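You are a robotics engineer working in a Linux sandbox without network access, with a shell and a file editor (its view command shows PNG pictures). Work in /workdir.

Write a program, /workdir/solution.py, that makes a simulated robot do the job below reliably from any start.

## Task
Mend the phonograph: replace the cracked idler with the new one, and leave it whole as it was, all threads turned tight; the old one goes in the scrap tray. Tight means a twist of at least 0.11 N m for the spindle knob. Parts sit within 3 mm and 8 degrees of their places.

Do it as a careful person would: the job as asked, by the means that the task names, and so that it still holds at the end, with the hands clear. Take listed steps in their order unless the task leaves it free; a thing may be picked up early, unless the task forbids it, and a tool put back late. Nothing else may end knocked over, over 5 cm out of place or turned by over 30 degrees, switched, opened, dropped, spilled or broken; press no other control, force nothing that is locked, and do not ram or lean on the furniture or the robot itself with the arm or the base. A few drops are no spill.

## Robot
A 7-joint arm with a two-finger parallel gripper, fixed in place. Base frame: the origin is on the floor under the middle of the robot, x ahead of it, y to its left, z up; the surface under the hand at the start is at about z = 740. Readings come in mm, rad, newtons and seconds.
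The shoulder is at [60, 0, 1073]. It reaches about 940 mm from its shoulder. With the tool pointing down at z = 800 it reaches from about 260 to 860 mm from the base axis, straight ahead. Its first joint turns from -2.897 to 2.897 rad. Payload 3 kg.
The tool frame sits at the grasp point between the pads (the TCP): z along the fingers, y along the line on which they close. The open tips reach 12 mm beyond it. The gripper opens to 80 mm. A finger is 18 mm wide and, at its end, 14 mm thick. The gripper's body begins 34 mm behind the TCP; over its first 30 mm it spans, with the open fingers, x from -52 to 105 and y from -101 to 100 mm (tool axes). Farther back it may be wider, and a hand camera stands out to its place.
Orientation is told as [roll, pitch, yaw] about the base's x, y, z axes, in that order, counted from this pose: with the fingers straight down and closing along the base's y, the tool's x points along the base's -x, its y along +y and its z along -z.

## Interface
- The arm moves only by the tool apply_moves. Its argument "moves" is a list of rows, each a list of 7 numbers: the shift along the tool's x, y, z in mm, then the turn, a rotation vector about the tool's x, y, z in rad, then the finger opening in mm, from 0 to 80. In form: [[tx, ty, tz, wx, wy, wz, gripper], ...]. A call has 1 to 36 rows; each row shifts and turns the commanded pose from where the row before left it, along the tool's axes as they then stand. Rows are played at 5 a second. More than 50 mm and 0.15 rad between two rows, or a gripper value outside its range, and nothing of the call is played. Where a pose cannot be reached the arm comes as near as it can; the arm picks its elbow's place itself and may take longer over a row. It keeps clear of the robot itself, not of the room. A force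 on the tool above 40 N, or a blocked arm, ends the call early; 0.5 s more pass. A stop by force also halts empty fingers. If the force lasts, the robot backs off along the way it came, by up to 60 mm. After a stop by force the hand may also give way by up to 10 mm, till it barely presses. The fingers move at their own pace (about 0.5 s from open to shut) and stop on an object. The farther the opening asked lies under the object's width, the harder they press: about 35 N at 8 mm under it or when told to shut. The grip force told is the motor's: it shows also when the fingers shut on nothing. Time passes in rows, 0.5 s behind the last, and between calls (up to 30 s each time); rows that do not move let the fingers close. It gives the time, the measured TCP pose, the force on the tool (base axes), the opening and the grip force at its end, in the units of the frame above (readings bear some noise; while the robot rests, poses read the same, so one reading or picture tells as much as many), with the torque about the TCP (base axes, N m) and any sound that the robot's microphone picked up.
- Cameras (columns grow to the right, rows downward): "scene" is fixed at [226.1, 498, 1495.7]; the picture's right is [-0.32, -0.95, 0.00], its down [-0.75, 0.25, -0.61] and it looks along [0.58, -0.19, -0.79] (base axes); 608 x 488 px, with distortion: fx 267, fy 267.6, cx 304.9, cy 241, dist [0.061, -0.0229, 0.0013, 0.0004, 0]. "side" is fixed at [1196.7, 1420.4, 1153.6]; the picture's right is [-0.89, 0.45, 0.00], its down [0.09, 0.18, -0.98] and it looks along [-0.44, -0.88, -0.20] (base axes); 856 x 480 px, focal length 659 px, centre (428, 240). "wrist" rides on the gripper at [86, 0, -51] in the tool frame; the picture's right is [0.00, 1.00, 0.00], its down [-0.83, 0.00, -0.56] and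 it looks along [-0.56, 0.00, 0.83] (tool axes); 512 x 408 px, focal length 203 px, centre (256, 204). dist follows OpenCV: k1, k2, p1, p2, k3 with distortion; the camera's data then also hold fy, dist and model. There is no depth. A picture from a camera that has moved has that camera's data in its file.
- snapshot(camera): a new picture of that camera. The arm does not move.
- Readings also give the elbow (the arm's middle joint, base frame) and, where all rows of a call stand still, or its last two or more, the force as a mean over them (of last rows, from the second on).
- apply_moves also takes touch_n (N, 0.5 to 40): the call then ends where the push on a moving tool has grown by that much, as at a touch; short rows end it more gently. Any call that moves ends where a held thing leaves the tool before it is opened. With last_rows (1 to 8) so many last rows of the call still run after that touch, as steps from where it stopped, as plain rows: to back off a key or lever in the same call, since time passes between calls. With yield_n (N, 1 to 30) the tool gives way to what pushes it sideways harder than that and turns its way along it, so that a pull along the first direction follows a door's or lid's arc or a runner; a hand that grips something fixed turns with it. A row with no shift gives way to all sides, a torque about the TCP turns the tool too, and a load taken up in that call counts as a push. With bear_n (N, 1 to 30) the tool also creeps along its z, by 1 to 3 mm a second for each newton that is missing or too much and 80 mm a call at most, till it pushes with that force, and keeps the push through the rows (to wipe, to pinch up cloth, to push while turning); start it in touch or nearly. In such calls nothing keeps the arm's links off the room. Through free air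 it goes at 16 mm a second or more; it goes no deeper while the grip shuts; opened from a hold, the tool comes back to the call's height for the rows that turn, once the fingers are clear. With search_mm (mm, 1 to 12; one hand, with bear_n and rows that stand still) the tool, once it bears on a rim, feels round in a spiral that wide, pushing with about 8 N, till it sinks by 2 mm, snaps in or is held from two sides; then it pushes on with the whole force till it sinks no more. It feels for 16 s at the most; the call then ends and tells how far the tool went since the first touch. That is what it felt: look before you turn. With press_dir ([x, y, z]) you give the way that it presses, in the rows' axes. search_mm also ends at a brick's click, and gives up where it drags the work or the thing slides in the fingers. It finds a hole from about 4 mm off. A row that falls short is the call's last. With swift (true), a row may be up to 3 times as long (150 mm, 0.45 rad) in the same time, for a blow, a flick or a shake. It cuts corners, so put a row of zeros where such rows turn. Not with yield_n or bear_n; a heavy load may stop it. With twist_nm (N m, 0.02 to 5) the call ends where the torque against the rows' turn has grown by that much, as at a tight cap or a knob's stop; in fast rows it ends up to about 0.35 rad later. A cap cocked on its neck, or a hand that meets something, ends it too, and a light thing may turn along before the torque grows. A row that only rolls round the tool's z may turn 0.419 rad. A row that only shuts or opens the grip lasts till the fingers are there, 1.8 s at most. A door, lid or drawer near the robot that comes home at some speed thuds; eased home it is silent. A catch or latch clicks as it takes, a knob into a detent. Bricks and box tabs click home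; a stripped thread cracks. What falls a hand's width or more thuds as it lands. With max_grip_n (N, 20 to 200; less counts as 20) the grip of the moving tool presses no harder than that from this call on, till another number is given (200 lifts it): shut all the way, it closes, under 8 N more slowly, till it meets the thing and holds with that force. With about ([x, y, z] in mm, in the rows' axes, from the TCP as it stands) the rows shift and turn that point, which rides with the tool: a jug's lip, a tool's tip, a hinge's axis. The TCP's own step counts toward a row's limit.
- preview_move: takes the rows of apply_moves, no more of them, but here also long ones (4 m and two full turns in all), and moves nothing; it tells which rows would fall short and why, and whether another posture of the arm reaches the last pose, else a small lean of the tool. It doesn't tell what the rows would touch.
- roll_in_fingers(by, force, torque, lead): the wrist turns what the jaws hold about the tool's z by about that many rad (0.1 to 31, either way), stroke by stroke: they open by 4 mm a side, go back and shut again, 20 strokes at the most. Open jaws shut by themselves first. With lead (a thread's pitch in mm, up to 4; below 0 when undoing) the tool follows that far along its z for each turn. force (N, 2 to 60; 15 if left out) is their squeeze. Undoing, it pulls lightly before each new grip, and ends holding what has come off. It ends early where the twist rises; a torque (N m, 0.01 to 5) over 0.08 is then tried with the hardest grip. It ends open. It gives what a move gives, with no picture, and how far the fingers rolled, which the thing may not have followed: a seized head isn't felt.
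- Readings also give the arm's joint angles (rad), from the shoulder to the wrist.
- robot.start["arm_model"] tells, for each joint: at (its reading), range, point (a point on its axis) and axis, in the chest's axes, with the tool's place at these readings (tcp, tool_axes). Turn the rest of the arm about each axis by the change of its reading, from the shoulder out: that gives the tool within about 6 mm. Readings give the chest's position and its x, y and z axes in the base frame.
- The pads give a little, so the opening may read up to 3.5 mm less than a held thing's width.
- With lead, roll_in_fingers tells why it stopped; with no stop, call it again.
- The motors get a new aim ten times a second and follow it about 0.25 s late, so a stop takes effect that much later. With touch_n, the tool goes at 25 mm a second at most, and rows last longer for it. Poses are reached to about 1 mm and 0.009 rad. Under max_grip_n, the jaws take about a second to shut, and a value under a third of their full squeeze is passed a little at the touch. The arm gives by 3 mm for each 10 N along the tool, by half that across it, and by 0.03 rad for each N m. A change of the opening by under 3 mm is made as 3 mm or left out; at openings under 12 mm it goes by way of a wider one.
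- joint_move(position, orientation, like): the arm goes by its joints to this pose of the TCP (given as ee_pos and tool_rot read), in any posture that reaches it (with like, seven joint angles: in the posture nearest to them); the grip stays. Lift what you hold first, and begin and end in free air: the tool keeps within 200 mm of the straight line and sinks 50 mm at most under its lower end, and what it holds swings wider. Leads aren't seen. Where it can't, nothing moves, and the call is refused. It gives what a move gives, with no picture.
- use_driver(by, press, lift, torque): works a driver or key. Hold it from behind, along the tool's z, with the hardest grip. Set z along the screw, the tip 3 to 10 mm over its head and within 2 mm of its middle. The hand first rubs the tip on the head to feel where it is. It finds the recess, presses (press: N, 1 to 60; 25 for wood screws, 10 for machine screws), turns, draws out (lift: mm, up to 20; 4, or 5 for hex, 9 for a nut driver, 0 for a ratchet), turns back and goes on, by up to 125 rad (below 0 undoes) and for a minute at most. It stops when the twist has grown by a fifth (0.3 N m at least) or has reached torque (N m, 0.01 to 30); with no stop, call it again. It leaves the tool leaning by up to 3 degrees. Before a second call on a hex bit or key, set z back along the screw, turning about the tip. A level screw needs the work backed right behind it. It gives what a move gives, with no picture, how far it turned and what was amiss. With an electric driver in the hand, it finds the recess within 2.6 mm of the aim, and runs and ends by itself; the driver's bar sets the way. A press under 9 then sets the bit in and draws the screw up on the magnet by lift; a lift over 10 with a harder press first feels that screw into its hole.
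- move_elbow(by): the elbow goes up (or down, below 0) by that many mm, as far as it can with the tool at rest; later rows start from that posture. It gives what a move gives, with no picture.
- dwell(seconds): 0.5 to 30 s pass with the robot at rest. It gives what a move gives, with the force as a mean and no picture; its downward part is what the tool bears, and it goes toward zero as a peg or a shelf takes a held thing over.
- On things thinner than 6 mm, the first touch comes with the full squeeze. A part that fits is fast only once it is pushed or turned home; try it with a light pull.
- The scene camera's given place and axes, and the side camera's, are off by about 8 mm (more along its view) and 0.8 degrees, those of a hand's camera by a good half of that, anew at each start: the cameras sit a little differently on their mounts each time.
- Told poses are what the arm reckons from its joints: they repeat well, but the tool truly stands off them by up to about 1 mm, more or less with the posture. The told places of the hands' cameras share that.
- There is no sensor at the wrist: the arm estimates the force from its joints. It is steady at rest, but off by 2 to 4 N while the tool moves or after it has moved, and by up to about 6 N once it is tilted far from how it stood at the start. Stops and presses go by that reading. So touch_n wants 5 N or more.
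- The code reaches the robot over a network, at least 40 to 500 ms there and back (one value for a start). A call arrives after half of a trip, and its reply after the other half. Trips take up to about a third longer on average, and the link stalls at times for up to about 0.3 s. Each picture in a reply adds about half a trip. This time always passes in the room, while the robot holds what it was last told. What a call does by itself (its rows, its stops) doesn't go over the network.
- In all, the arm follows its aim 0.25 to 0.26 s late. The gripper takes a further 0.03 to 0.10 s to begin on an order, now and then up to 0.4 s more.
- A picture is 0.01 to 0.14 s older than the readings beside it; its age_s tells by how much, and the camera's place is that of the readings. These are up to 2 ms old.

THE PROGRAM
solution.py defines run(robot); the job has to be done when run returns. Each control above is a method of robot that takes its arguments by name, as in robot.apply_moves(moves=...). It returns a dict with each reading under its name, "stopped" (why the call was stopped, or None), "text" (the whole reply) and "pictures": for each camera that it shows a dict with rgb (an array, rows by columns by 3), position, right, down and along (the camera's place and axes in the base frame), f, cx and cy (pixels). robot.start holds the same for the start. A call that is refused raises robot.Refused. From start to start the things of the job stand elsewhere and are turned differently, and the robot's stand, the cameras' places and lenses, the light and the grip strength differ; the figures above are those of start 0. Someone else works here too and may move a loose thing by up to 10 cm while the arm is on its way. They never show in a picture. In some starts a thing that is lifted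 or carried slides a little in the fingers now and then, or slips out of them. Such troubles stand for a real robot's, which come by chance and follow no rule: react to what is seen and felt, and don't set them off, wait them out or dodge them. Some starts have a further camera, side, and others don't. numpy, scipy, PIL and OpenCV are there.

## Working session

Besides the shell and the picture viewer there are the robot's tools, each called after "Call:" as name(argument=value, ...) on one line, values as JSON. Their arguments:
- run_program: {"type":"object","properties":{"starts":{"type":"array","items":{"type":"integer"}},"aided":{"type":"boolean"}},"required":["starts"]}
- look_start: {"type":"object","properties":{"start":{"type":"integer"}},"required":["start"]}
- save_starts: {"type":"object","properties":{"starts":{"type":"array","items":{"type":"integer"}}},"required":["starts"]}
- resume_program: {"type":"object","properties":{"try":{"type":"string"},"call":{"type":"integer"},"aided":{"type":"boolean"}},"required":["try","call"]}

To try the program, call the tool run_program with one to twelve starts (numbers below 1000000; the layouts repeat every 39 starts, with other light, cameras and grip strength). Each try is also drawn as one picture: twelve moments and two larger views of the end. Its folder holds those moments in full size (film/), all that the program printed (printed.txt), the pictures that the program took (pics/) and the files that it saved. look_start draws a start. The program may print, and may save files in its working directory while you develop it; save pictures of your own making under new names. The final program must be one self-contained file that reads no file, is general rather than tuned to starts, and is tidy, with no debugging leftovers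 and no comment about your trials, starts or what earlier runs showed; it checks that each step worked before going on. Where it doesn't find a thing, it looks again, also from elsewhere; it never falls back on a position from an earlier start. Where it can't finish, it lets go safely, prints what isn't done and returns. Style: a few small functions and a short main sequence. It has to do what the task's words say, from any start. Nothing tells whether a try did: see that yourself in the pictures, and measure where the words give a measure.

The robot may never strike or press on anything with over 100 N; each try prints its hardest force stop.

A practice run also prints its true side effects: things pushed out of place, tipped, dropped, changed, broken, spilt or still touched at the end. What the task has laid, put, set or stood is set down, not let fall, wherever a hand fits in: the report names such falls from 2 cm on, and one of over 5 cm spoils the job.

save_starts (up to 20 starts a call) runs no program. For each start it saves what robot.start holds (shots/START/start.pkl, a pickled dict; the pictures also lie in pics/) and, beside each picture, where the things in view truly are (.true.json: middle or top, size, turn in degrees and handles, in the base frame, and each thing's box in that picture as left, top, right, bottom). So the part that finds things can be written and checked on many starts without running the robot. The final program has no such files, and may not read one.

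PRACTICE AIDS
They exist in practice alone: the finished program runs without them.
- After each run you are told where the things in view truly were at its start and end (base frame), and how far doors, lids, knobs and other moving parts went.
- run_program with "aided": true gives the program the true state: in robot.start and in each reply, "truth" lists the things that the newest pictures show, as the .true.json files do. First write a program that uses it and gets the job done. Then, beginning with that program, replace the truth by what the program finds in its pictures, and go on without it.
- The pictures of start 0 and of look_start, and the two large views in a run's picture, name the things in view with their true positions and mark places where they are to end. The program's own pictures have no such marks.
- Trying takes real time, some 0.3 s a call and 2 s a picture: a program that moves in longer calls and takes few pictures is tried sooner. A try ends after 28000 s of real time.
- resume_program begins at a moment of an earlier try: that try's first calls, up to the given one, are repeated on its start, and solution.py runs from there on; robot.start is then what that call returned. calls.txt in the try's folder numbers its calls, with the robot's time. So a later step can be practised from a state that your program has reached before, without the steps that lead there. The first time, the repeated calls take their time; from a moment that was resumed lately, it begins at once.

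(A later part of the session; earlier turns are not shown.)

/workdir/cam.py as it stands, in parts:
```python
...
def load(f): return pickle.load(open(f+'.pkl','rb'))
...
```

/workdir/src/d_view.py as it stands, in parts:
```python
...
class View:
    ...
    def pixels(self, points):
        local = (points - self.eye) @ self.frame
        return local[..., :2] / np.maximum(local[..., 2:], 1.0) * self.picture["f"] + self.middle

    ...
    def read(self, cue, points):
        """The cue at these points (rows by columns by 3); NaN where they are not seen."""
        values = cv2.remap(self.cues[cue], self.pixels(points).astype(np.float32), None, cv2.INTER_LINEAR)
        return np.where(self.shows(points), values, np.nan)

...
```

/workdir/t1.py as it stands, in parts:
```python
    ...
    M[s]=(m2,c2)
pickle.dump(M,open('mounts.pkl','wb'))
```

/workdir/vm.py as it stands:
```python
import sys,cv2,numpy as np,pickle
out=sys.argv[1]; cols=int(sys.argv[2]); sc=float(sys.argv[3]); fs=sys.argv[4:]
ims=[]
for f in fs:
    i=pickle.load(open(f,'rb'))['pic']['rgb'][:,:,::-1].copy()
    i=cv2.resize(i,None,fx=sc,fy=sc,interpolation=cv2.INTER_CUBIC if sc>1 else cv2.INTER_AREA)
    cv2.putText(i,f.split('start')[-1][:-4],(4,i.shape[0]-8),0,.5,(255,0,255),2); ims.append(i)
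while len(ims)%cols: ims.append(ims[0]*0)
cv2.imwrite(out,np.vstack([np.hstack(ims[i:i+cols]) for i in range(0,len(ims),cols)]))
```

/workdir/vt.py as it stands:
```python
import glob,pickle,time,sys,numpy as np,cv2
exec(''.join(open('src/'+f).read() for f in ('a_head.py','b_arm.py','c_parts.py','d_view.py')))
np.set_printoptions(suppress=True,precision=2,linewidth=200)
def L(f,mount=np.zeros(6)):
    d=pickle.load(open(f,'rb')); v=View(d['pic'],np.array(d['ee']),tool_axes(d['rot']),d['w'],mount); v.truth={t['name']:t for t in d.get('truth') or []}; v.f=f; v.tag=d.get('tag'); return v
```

```bash
cd /workdir; cat collect.py; cut -c1-260 runs/017_start17/printed.txt; ls runs/017_start17; python vm.py /tmp/m.png 3 1 runs/017_start17/v*.pkl
```

```text
def run(robot):
    robot=Logged(robot); arm=Arm(robot)
    snap=lambda: robot.snapshot(camera='wrist')
    T=lambda n:np.array(robot.truth[n].get('centre',robot.truth[n].get('top')),float)
    arm.rise(1090)
    arm.move([620,150,1090],0.0); snap()
    S=T('phonograph platter'); az=bearing(S)
    arm.move(at_height(S,975),az+0.6); snap()
    arm.move(at_height(S,882),az+1.0); snap()
    arm.roll(-1.45); snap()
    arm.roll(-1.45); snap()
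    arm.move(at_height(S,870),opening=0); arm.feel(858,step=3); arm.move(at_height(S,890),opening=60)
    arm.roll(np.pi+1.9); snap()
    I=T('new idler')
    arm.move(at_height(I*.6+S*.4,900),bearing(I)+np.pi); arm.raise_elbow(); snap()
    def leanfor(p):
        for l in np.arange(0,.7,.05):
            if np.linalg.norm(wrist_of(p,tool_axes([0,l,bearing(p)+np.pi]))-SHOULDER)<EASY_REACH+(5 if l==0 else 0): return l
        return .6
    for k in range(3):
        I=T('new idler'); y=bearing(I)+np.pi+.15; l=leanfor(at_height(I,763)); ax=tool_axes([0,l,y])
        z=749+1.5+12*np.cos(l)+9*np.sin(l); G=at_height(I,753.5)-ax[:,2]*(z-753.5)/np.cos(l)
        arm.move(at_height(G,880),y,l); arm.move(at_height(G,810)); snap()
        if apart(T('new idler'),I)>3: print('MOVED',I,T('new idler')); arm.rise(880); continue
        arm.move(at_height(G,778)); snap()
        if apart(T('new idler'),I)>3: print('MOVED',I,T('new idler')); arm.rise(880); continue
        arm.feel(G[2]); arm.grip(0); snap()
        arm.held=type('P',(),dict(name='idler',width=42))
        try:
            arm.rise(875); snap()
            Q=T('scrap tray')+[-8,-10,0]; l2=leanfor(at_height(Q,768))
            arm.move(at_height(Q,875),bearing(Q)+np.pi,l2); snap()
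            arm.move(at_height(Q,790)); arm.feel(760); arm.held=None; arm.grip(52); arm.rise(830); snap()
        except Trouble as e:
            print('TROUBLE',e); snap()
        break
1 rise/move  t 1.0 p [223.3, 490.4, 1090.4] r [0.002, 0.0, 0.0] F [0.5, 0.8, -1.3] Mz 0.14 w 80.1 0.0 q [0.02, 1.25] el 1396 
2 move  t 4.6 p [620.9, 149.3, 1090.6] r [0.002, 0.0, 0.0] F [-1.5, 0.5, 0.8] Mz 0.24 w 80.1 0.0 q [-0.47, 0.23] el 1381 
3 <lambda> snapshot
4 move  t 7.6 p [707.8, 203.5, 974.6] r [0.003, 0.007, 0.908] F [0.0, 2.0, 1.5] Mz 0.21 w 80.1 0.1 q [-0.36, -0.72] el 1309 
5 <lambda> snapshot
6 move  t 9.9 p [707.4, 203.5, 881.5] r [-0.005, -0.002, 1.306] F [1.5, 0.0, -0.7] Mz 0.22 w 80.1 0.1 q [-0.28, -1.13] el 1281 
7 <lambda> snapshot
8 roll  t 12.5 p [707.1, 204.3, 881.7] r [0.003, -0.005, -0.152] F [0.5, 1.0, -0.4] Mz 0.2 w 80.1 0.1 q [-0.53, 0.2] el 1271 
9 <lambda> snapshot
10 roll  t 15.0 p [706.5, 203.8, 881.5] r [0.004, 0.003, -1.604] F [-2.1, 1.0, -0.8] Mz 0.17 w 80.1 0.1 q [-0.77, 1.54] el 1253 
11 <lambda> snapshot
12 move  t 17.4 p [706.8, 203.8, 870.1] r [0.003, 0.004, -1.595] F [0.2, 0.1, -0.2] Mz 0.23 w 0.0 24.3 q [-0.75, 1.53] el 1249 
13 feel {'touch_n': 6.0} t 19.4 p [706.7, 203.8, 865.6] r [0.003, 0.004, -1.595] F [-0.6, 1.0, 0.6] Mz 0.23 w 0.0 24.2 q [-0.74, 1.52] el 1247 ['stopped in row 5: TOUCH']
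14 move  t 20.5 p [706.5, 204.4, 889.9] r [0.001, 0.004, -1.595] F [0.7, 1.0, -1.9] Mz -0.11 w 60.0 0.1 q [-0.77, 1.54] el 1258 
15 roll  t 24.1 p [706.4, 204.7, 889.2] r [0.002, -0.002, -2.831] F [-0.5, 0.6, -1.8] Mz 0.24 w 60.0 0.1 q [0.14, -3.08] el 1286 
16 <lambda> snapshot
17 move  t 27.5 p [713.7, 341.5, 899.7] r [0.002, 0.0, -2.558] F [0.8, 0.8, -1.3] Mz 0.02 w 60.0 0.1 q [0.19, -3.16] el 1239 
18 raise_elbow {'by': 100} t 28.8 p [713.6, 341.7, 899.6] r [0.002, 0.0, -2.558] F [0.8, 0.8, -1.4] Mz 0.01 w 60.0 0.1 q [0.19, -3.16] el 1239 ['out of reach, approached as far as the arm can: row 1']
19 <lambda> snapshot
20 move  t 31.2 p [717.4, 434.4, 880.4] r [0.002, 0.1, -2.409] F [0.3, 1.2, -1.1] Mz 0.1 w 60.0 0.2 q [0.23, -3.2] el 1190 
21 move  t 32.8 p [717.0, 433.7, 810.3] r [0.0, 0.1, -2.411] F [0.5, -0.4, -0.1] Mz 0.07 w 60.0 0.1 q [0.23, -3.2] el 1153 
22 <lambda> snapshot
23 move  t 34.6 p [716.8, 435.4, 778.4] r [0.0, 0.102, -2.409] F [-0.2, 2.4, 1.0] Mz 0.18 w 59.4 0.0 q [0.18, -3.21] el 1132 
24 <lambda> snapshot
25 feel {'touch_n': 6.0} t 36.8 p [717.2, 435.3, 778.6] r [0.003, 0.102, -2.407] F [-1.0, 2.7, 1.9] Mz 0.04 w 59.7 0.1 q [0.19, -3.21] el 1132 ['stopped in row 3: TOUCH']
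26 grip/stay  t 38.5 p [716.7, 434.6, 777.9] r [0.0, 0.096, -2.405] F [1.1, 2.46, 0.66] Mz 0.26 w 0.0 22.4 q [0.19, -3.21] el 1132 
27 <lambda> snapshot
28 rise/move  t 41.8 p [715.9, 435.5, 873.1] r [-0.002, 0.098, -2.41] F [0.4, -0.4, -1.6] Mz 0.18 w 0.0 22.1 q [0.22, -3.21] el 1186 
TROUBLE the idler slipped out of the fingers
29 <lambda> snapshot
calls.txt
film
film.png
pics
printed.txt
solution.py
v003.pkl
v005.pkl
v007.pkl
v009.pkl
v011.pkl
v016.pkl
v019.pkl
v022.pkl
v024.pkl
v027.pkl
v029.pkl
```

View /tmp/m.png

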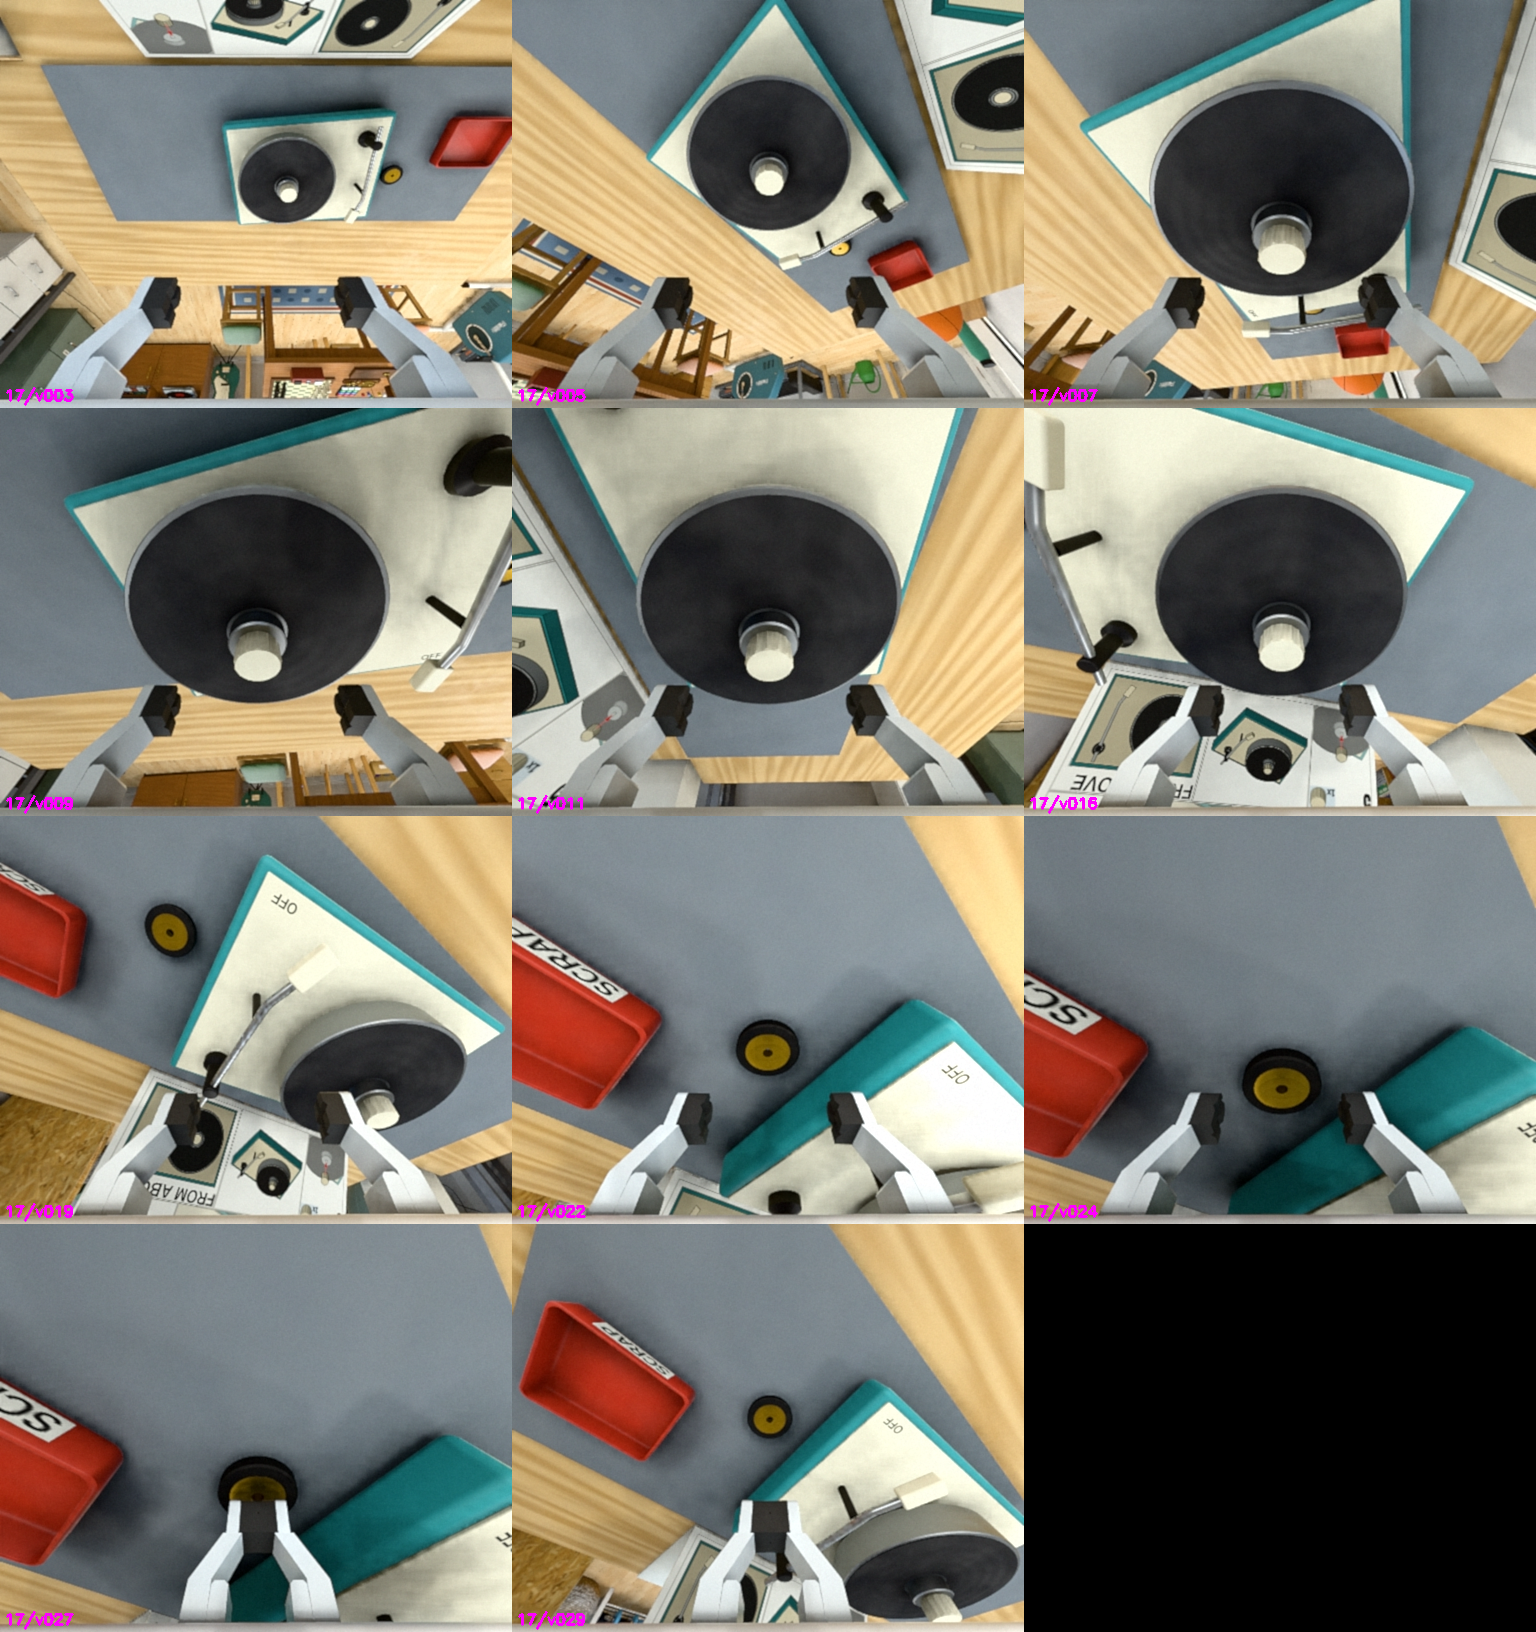

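```bash
cd /workdir; ls runs/017_start17/film runs/017_start17/pics | head -60; cat tab.py; python - <<'E'
import pickle
d=pickle.load(open('runs/017_start17/v019.pkl','rb'))
for t in d['truth']: print(t)
E
grep -n "feel\|grip" runs/017_start*/printed.txt | cut -c1-220
```

```text
runs/017_start17/film:
00_0s.png
01_5s.png
02_5s.png
03_10s.png
04_17s.png
05_24s.png
06_24s.png
07_29s.png
08_35s.png
09_42s.png
10_42s.png
11_43s.png

runs/017_start17/pics:
000_scene.json
000_scene.png
000_side.json
000_side.png
000_wrist.json
000_wrist.png
003_wrist.json
003_wrist.png
006_wrist.json
006_wrist.png
008_wrist.json
008_wrist.png
011_wrist.json
011_wrist.png
013_wrist.json
013_wrist.png
020_wrist.json
020_wrist.png
023_wrist.json
023_wrist.png
027_wrist.json
027_wrist.png
030_wrist.json
030_wrist.png
033_wrist.json
033_wrist.png
036_wrist.json
036_wrist.png
import json,pickle,glob,os
for s in range(39):
    st=pickle.load(open(f'shots/{s}/start.pkl','rb'))
    T={}
    for f in glob.glob(f'shots/{s}/pics/*.true.json'):
        for t in json.load(open(f))['things']: T[t['name']]=t
    g=lambda k:(([int(v) for v in T[k].get('centre',T[k].get('top'))],int(T[k].get('yaw',0))) if k in T else None)
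    print(s,[int(v) for v in st['ee_pos']],st['chest position'],len(st['pictures']),'pl',g('phonograph platter'),'id',g('new idler'),'tr',g('scrap tray'),'lf',g('phonograph leaflet'),[k for k in T if k not in('phonograph platter','new idler','scrap tray','phonograph leaflet','phonograph case','spindle knob','project board')])
{'name': 'phonograph case', 'centre': [708.0, 245.0, 797.0], 'size': [290.0, 220.0, 97.0], 'yaw': 95.0, 'tilt': 0, 'foot_top_z': [749.0, 846.0]}
{'name': 'new idler', 'centre': [717.0, 435.0, 753.0], 'size': [44.0, 44.0, 9.0], 'yaw': 90.0, 'tilt': 0, 'foot_top_z': [749.0, 758.0]}
{'name': 'phonograph platter', 'centre': [707.0, 204.0, 814.0], 'size': [175.0, 175.0, 43.0], 'yaw': 95.0, 'tilt': 0, 'foot_top_z': [793.0, 836.0]}
{'name': 'spindle knob', 'centre': [706.0, 204.0, 844.0], 'size': [28.0, 28.0, 16.0], 'yaw': 95.0, 'tilt': 0, 'foot_top_z': [836.0, 852.0]}
{'name': 'scrap tray', 'top': [647.0, 555.0, 753.0], 'size': [104.0, 84.0], 'yaw': 90.0}
{'name': 'project board', 'centre': [687.0, 225.0, 744.0], 'size': [840.0, 320.0, 9.0], 'yaw': 90.0, 'tilt': 0, 'foot_top_z': [740.0, 749.0]}
{'name': 'scrap tray', 'centre': [647.0, 555.0, 761.0], 'size': [110.0, 90.0, 24.0], 'yaw': 90.0, 'tilt': 0, 'foot_top_z': [749.0, 773.0]}
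{'name': 'phonograph leaflet', 'centre': [420.0, 186.0, 873.0], 'size': [420.0, 193.0, 265.0], 'yaw': 90.0, 'tilt': 0, 'foot_top_z': [740.0, 1005.0]}
runs/017_start17/printed.txt:13:13 feel {'touch_n': 6.0} t 19.4 p [706.7, 203.8, 865.6] r [0.003, 0.004, -1.595] F [-0.6, 1.0, 0.6] Mz 0.23 w 0.0 24.2 q [-0.74, 1.52] el 1247 ['stopped in row 5: TOUCH']
runs/017_start17/printed.txt:25:25 feel {'touch_n': 6.0} t 36.8 p [717.2, 435.3, 778.6] r [0.003, 0.102, -2.407] F [-1.0, 2.7, 1.9] Mz 0.04 w 59.7 0.1 q [0.19, -3.21] el 1132 ['stopped in row 3: TOUCH']
runs/017_start17/printed.txt:26:26 grip/stay  t 38.5 p [716.7, 434.6, 777.9] r [0.0, 0.096, -2.405] F [1.1, 2.46, 0.66] Mz 0.26 w 0.0 22.4 q [0.19, -3.21] el 1132 
runs/017_start20/printed.txt:13:13 feel {'touch_n': 6.0} t 15.6 p [811.4, 27.2, 864.7] r [-0.002, -0.004, -1.859] F [0.9, 0.6, 0.9] Mz 0.06 w 0.0 27.5 q [-0.57, 1.66] el 1191 ['stopped in row 4: TOUCH']
runs/017_start20/printed.txt:25:25 feel {'touch_n': 6.0} t 29.3 p [815.8, 284.4, 764.4] r [-0.002, 0.2, -2.632] F [1.2, -1.0, -0.6] Mz 0.1 w 60.3 0.0 q [0.34, -3.15] el 1108 
runs/017_start20/printed.txt:26:26 grip/stay  t 30.9 p [815.8, 284.1, 764.2] r [-0.002, 0.2, -2.632] F [1.39, -1.16, -0.61] Mz 0.1 w 42.8 43.1 q [0.34, -3.15] el 1108 
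runs/017_start20/printed.txt:33:33 feel {'touch_n': 6.0} t 39.3 p [738.9, 395.1, 771.3] r [0.005, 0.056, -2.613] F [0.1, -1.1, 1.2] Mz 0.07 w 42.3 41.4 q [0.36, -2.98] el 1115 ['stopped in row 6: TOUCH']
runs/017_start20/printed.txt:34:34 grip/stay  t 40.2 p [738.9, 395.1, 771.3] r [0.005, 0.056, -2.613] F [0.11, -0.83, 0.95] Mz 0.08 w 52.2 0.1 q [0.36, -2.98] el 1115 
runs/017_start24/printed.txt:13:13 feel {'touch_n': 6.0} t 14.5 p [660.1, 195.4, 864.2] r [0.0, 0.0, -1.585] F [-0.3, -1.5, 0.0] Mz 0.06 w 0.0 23.3 q [-0.26, 1.77] el 1304 ['stopped in row 4: TOUCH']
runs/017_start24/printed.txt:25:25 feel {'touch_n': 6.0} t 29.1 p [667.2, 434.8, 762.6] r [0.002, 0.0, -2.372] F [1.2, -1.5, 1.6] Mz 0.15 w 59.9 0.1 q [0.28, -3.14] el 1154 
runs/017_start24/printed.txt:26:26 grip/stay  t 30.8 p [667.2, 434.7, 762.6] r [0.002, 0.0, -2.372] F [1.02, -1.57, 1.48] Mz 0.15 w 42.2 30.0 q [0.28, -3.14] el 1154 
runs/017_start24/printed.txt:33:33 feel {'touch_n': 6.0} t 39.5 p [588.8, 545.5, 766.3] r [-0.003, 0.002, -2.342] F [0.2, -0.1, 1.7] Mz 0.18 w 42.2 29.9 q [0.31, -2.99] el 1138 ['stopped in row 7: TOUCH']
runs/017_start24/printed.txt:34:34 grip/stay  t 40.7 p [588.9, 545.7, 766.7] r [-0.003, 0.002, -2.344] F [1.24, -0.14, 1.12] Mz 0.15 w 52.2 0.0 q [0.31, -2.99] el 1138 
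runs/017_start3/printed.txt:13:13 feel {'touch_n': 6.0} t 12.3 p [728.9, 140.5, 864.9] r [-0.002, 0.004, -1.695] F [0.3, -1.4, 1.7] Mz -0.04 w 0.0 18.9 q [-0.01, 1.89] el 1272 ['stopped in row 4: TOUCH']
runs/017_start3/printed.txt:25:25 feel {'touch_n': 6.0} t 24.8 p [765.7, 384.2, 767.1] r [0.001, 0.201, -2.493] F [0.0, -0.4, 1.4] Mz 0.1 w 59.4 0.1 q [0.26, -3.18] el 1119 ['stopped in row 3: TOUCH']
runs/017_start3/printed.txt:26:26 grip/stay  t 26.3 p [765.5, 383.3, 767.2] r [0.001, 0.202, -2.493] F [0.63, -0.96, 0.73] Mz 0.01 w 42.3 26.8 q [0.26, -3.18] el 1120 
runs/017_start3/printed.txt:33:33 feel {'touch_n': 6.0} t 33.3 p [688.9, 495.3, 771.1] r [0.001, 0.154, -2.479] F [-1.0, -4.3, 2.1] Mz 0.02 w 42.3 27.0 q [0.28, -2.99] el 1117 ['stopped in row 7: TOUCH']
runs/017_start3/printed.txt:34:34 grip/stay  t 34.3 p [688.8, 495.4, 770.9] r [0.001, 0.154, -2.479] F [-0.67, -3.4, 0.84] Mz -0.01 w 52.5 0.0 q [0.28, -2.99] el 1117 
runs/017_start32/printed.txt:12:12 feel {'touch_n': 6.0} t 14.1 p [600.5, 87.3, 864.5] r [-0.003, 0.005, -1.744] F [-0.4, -2.7, 0.9] Mz -0.11 w 0.0 23.0 q [-0.39, 1.73] el 1343 ['stopped in row 4: TOUCH']
runs/017_start32/printed.txt:24:24 feel {'touch_n': 6.0} t 26.5 p [666.5, 335.3, 762.7] r [-0.002, 0.004, -2.489] F [-0.4, -0.1, 0.0] Mz 0.11 w 60.2 0.0 q [0.32, -3.08] el 1204 
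runs/017_start32/printed.txt:25:25 grip/stay  t 28.1 p [666.4, 335.2, 762.7] r [-0.002, 0.004, -2.489] F [-0.51, -0.02, -0.15] Mz 0.1 w 42.8 29.1 q [0.32, -3.08] el 1204 
runs/017_start32/printed.txt:32:32 feel {'touch_n': 6.0} t 36.0 p [588.3, 445.5, 766.8] r [-0.002, 0.0, -2.443] F [0.0, -1.9, 1.2] Mz 0.01 w 42.8 29.1 q [0.35, -2.91] el 1206 ['stopped in row 7: TOUCH']
runs/017_start32/printed.txt:33:33 grip/stay  t 37.1 p [588.7, 445.6, 766.6] r [-0.002, 0.0, -2.443] F [1.05, -0.64, 0.46] Mz 0.01 w 51.8 0.1 q [0.35, -2.91] el 1206 
runs/017_start9/printed.txt:13:13 feel {'touch_n': 6.0} t 19.1 p [613.3, 251.5, 865.4] r [0.002, 0.003, -1.471] F [1.1, 0.1, -0.9] Mz 0.04 w 0.0 26.6 q [-0.65, 1.57] el 1303 ['stopped in row 3: TOUCH']
runs/017_start9/printed.txt:25:25 feel {'touch_n': 6.0} t 35.3 p [667.4, 484.8, 762.6] r [0.0, 0.002, -2.318] F [-1.3, 2.2, 0.4] Mz 0.15 w 59.8 0.1 q [0.25, -3.19] el 1111 
runs/017_start9/printed.txt:26:26 grip/stay  t 37.1 p [667.4, 484.7, 762.3] r [-0.002, 0.002, -2.318] F [-1.22, 2.19, 0.51] Mz 0.16 w 42.1 33.9 q [0.25, -3.19] el 1111 
```

View /workdir/runs/017_start17/film.png

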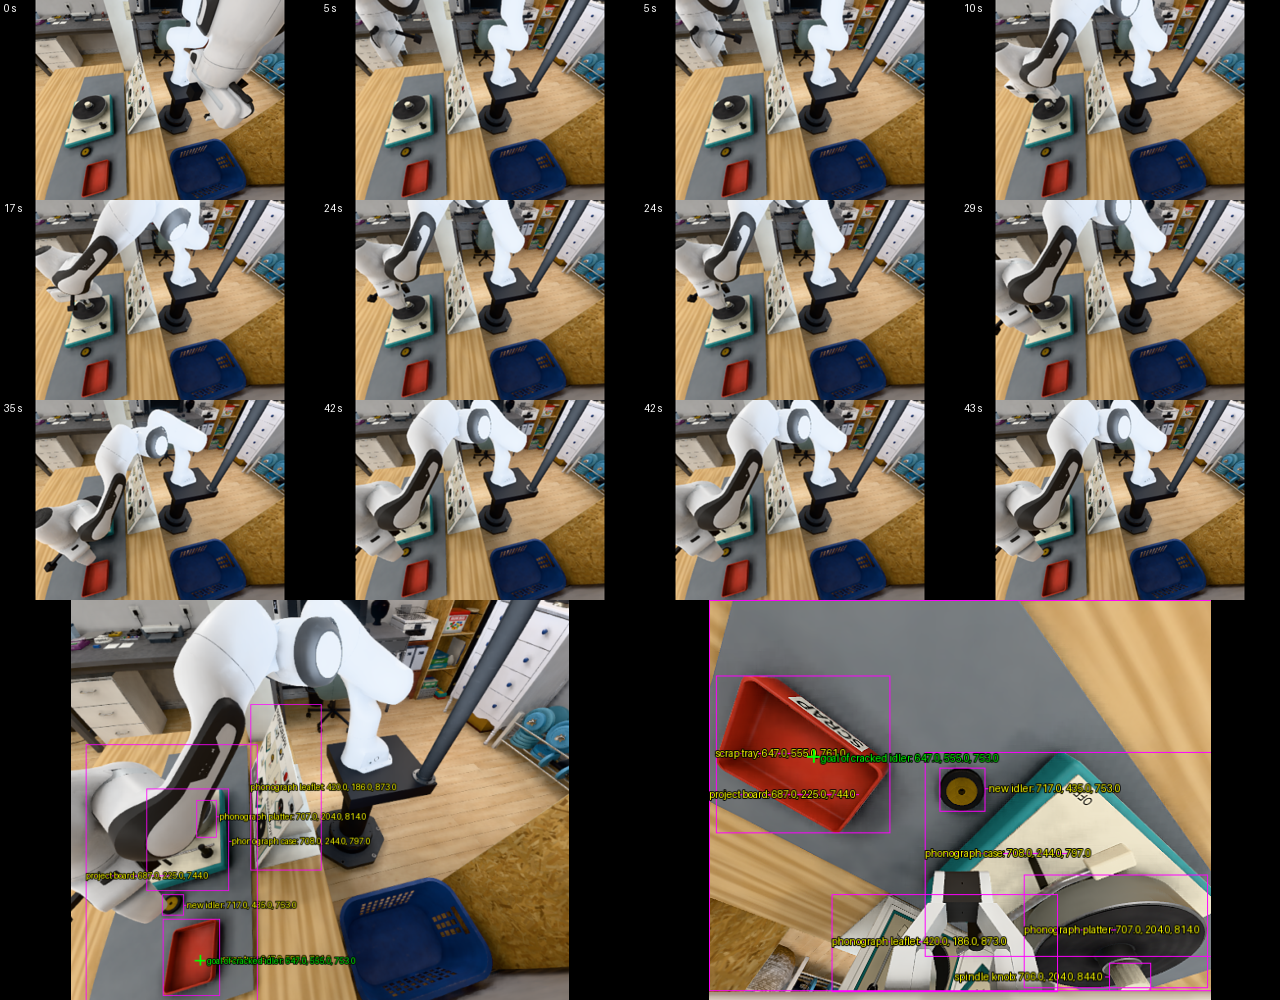

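```bash
cd /workdir; ls runs/00[5-9]_start0/*.pkl runs/01[01]_start0/*.pkl | tr '\n' ' '; python vm.py /tmp/m.png 4 0.75 runs/006_start0/a*.pkl runs/007_start0/b*.pkl; python - <<'E'
exec(open('vt.py').read())
M=pickle.load(open('mounts.pkl','rb'))
v=L('runs/017_start17/v019.pkl',M[17][0])
# rectified picture of the finger on planes x = 9 and x = -9
ims=[]
for x in (9,0):
    Y,Z=np.meshgrid(np.arange(20,110,.2),np.arange(20,-50,-.2))
    P=np.stack([np.full_like(Y,x),Y,Z],-1)@v.axes.T+v.tcp
    im=cv2.remap(v.picture['rgb'],v.pixels(P).astype(np.float32),None,cv2.INTER_CUBIC)[:,:,::-1].copy()
    for y in range(20,110,10): cv2.line(im,((y-20)*5,0),((y-20)*5,350),(255,0,255),1); cv2.putText(im,str(y-30),((y-20)*5+2,12),0,.4,(0,0,255))
    for z in range(20,-50,-10): cv2.line(im,(0,(20-z)*5),(450,(20-z)*5),(255,0,255),1); cv2.putText(im,str(z),(0,(20-z)*5+24),0,.4,(0,0,255))
    ims.append(im)
cv2.imwrite('/tmp/f.png',np.hstack(ims))
E
```

```text
runs/005_start0/a0.pkl runs/005_start0/a1.pkl runs/005_start0/a2.pkl runs/005_start0/a3.pkl runs/005_start0/a4.pkl runs/005_start0/a5.pkl runs/005_start0/a5s.pkl runs/005_start0/a6.pkl runs/005_start0/a7.pkl runs/005_start0/a8.pkl runs/005_start0/a9.pkl runs/005_start0/a9s.pkl runs/006_start0/a0.pkl runs/006_start0/a1.pkl runs/006_start0/a3.pkl runs/006_start0/a4.pkl runs/006_start0/a5.pkl runs/006_start0/a5s.pkl runs/006_start0/a6.pkl runs/006_start0/a7.pkl runs/006_start0/a8.pkl runs/006_start0/a9.pkl runs/006_start0/a9s.pkl runs/007_start0/b0.pkl runs/007_start0/b1.pkl runs/007_start0/b2.pkl runs/007_start0/b3.pkl runs/007_start0/b4.pkl runs/007_start0/b5.pkl runs/007_start0/b6.pkl runs/007_start0/b7.pkl runs/007_start0/b8.pkl runs/007_start0/b9.pkl runs/008_start0/c0.pkl runs/008_start0/c0s.pkl runs/008_start0/c1.pkl runs/008_start0/c2.pkl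 runs/008_start0/c3.pkl runs/008_start0/c3s.pkl runs/008_start0/c4.pkl runs/008_start0/c5.pkl runs/009_start0/c2.pkl runs/009_start0/c3.pkl runs/009_start0/c4.pkl runs/009_start0/c5.pkl runs/009_start0/c6.pkl runs/009_start0/c7.pkl runs/009_start0/c8.pkl runs/010_start0/d0.pkl runs/010_start0/d1.pkl runs/010_start0/d2.pkl runs/010_start0/d3.pkl runs/010_start0/d4.pkl runs/010_start0/d5.pkl runs/010_start0/d6.pkl runs/010_start0/d7.pkl runs/010_start0/d8.pkl runs/010_start0/d9.pkl runs/011_start0/e0.pkl runs/011_start0/e1.pkl runs/011_start0/e2.pkl runs/011_start0/e3.pkl runs/011_start0/e4.pkl runs/011_start0/e5.pkl runs/011_start0/e6.pkl Traceback (most recent call last):
  File "/workdir/vm.py", line 9, in <module>
    cv2.imwrite(out,np.vstack([np.hstack(ims[i:i+cols]) for i in range(0,len(ims),cols)]))
                               ~~~~~~~~~^^^^^^^^^^^^^^^
    return _nx.concatenate(arrs, 1, dtype=dtype, casting=casting)
           ~~~~~~~~~~~~~~~^^^^^^^^^^^^^^^^^^^^^^^^^^^^^^^^^^^^^^^
ValueError: all the input array dimensions except for the concatenation axis must match exactly, but along dimension 0, the array at index 0 has size 306 and the array at index 1 has size 360
```

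View /tmp/m.png

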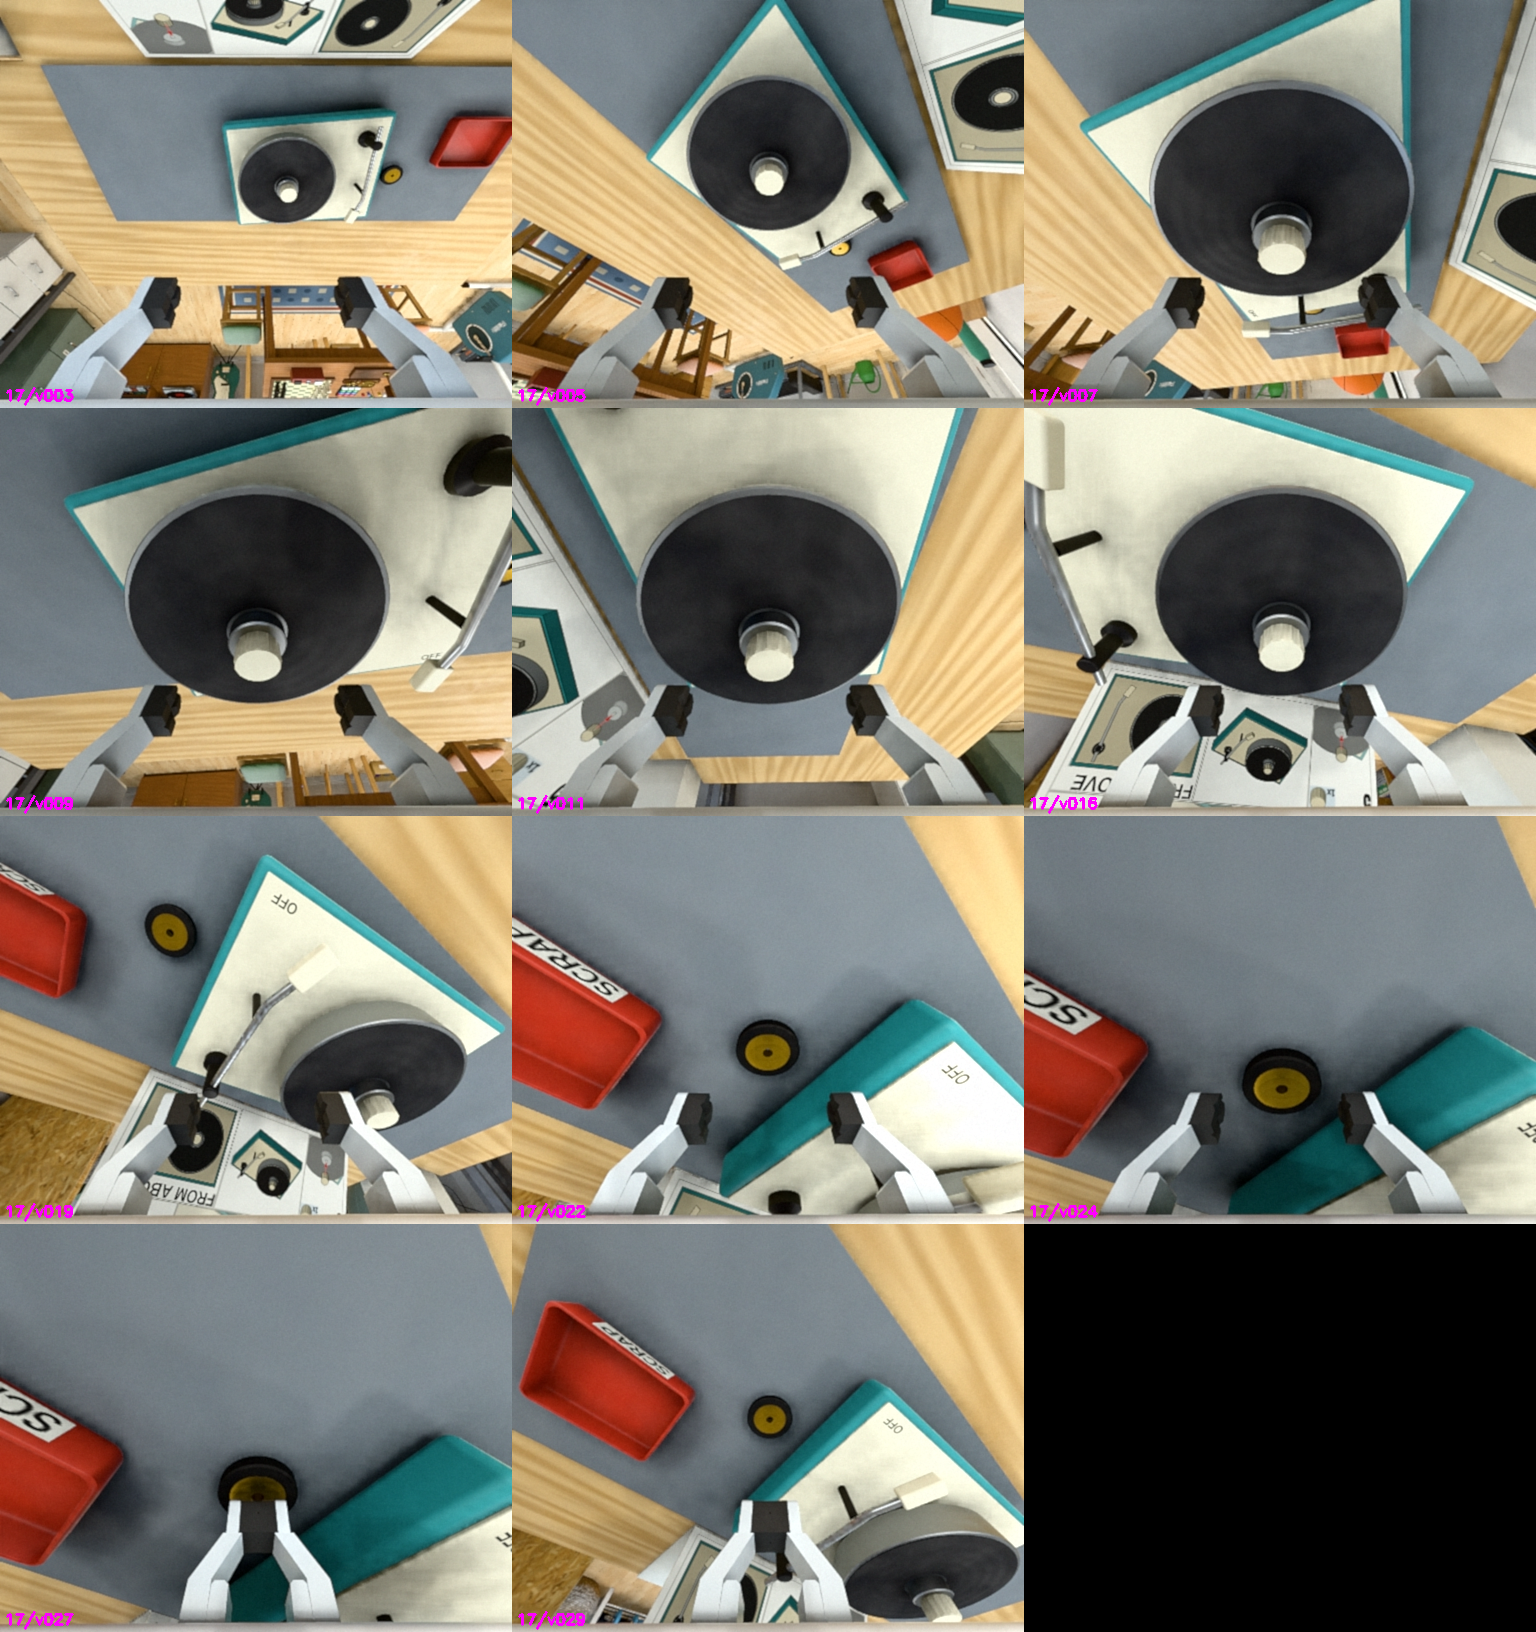

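View /tmp/f.png

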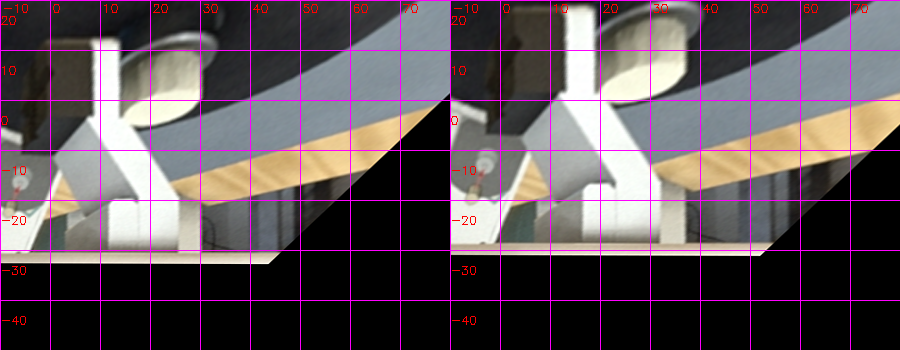

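```bash
cd /workdir; python vm.py /tmp/m2.png 4 0.75 runs/006_start0/a[6-9].pkl runs/007_start0/b[0-3].pkl runs/008_start0/c[01].pkl runs/009_start0/c[4-8].pkl runs/010_start0/d[0-7].pkl runs/011_start0/e[0-4].pkl
```

```text
(no output)
```

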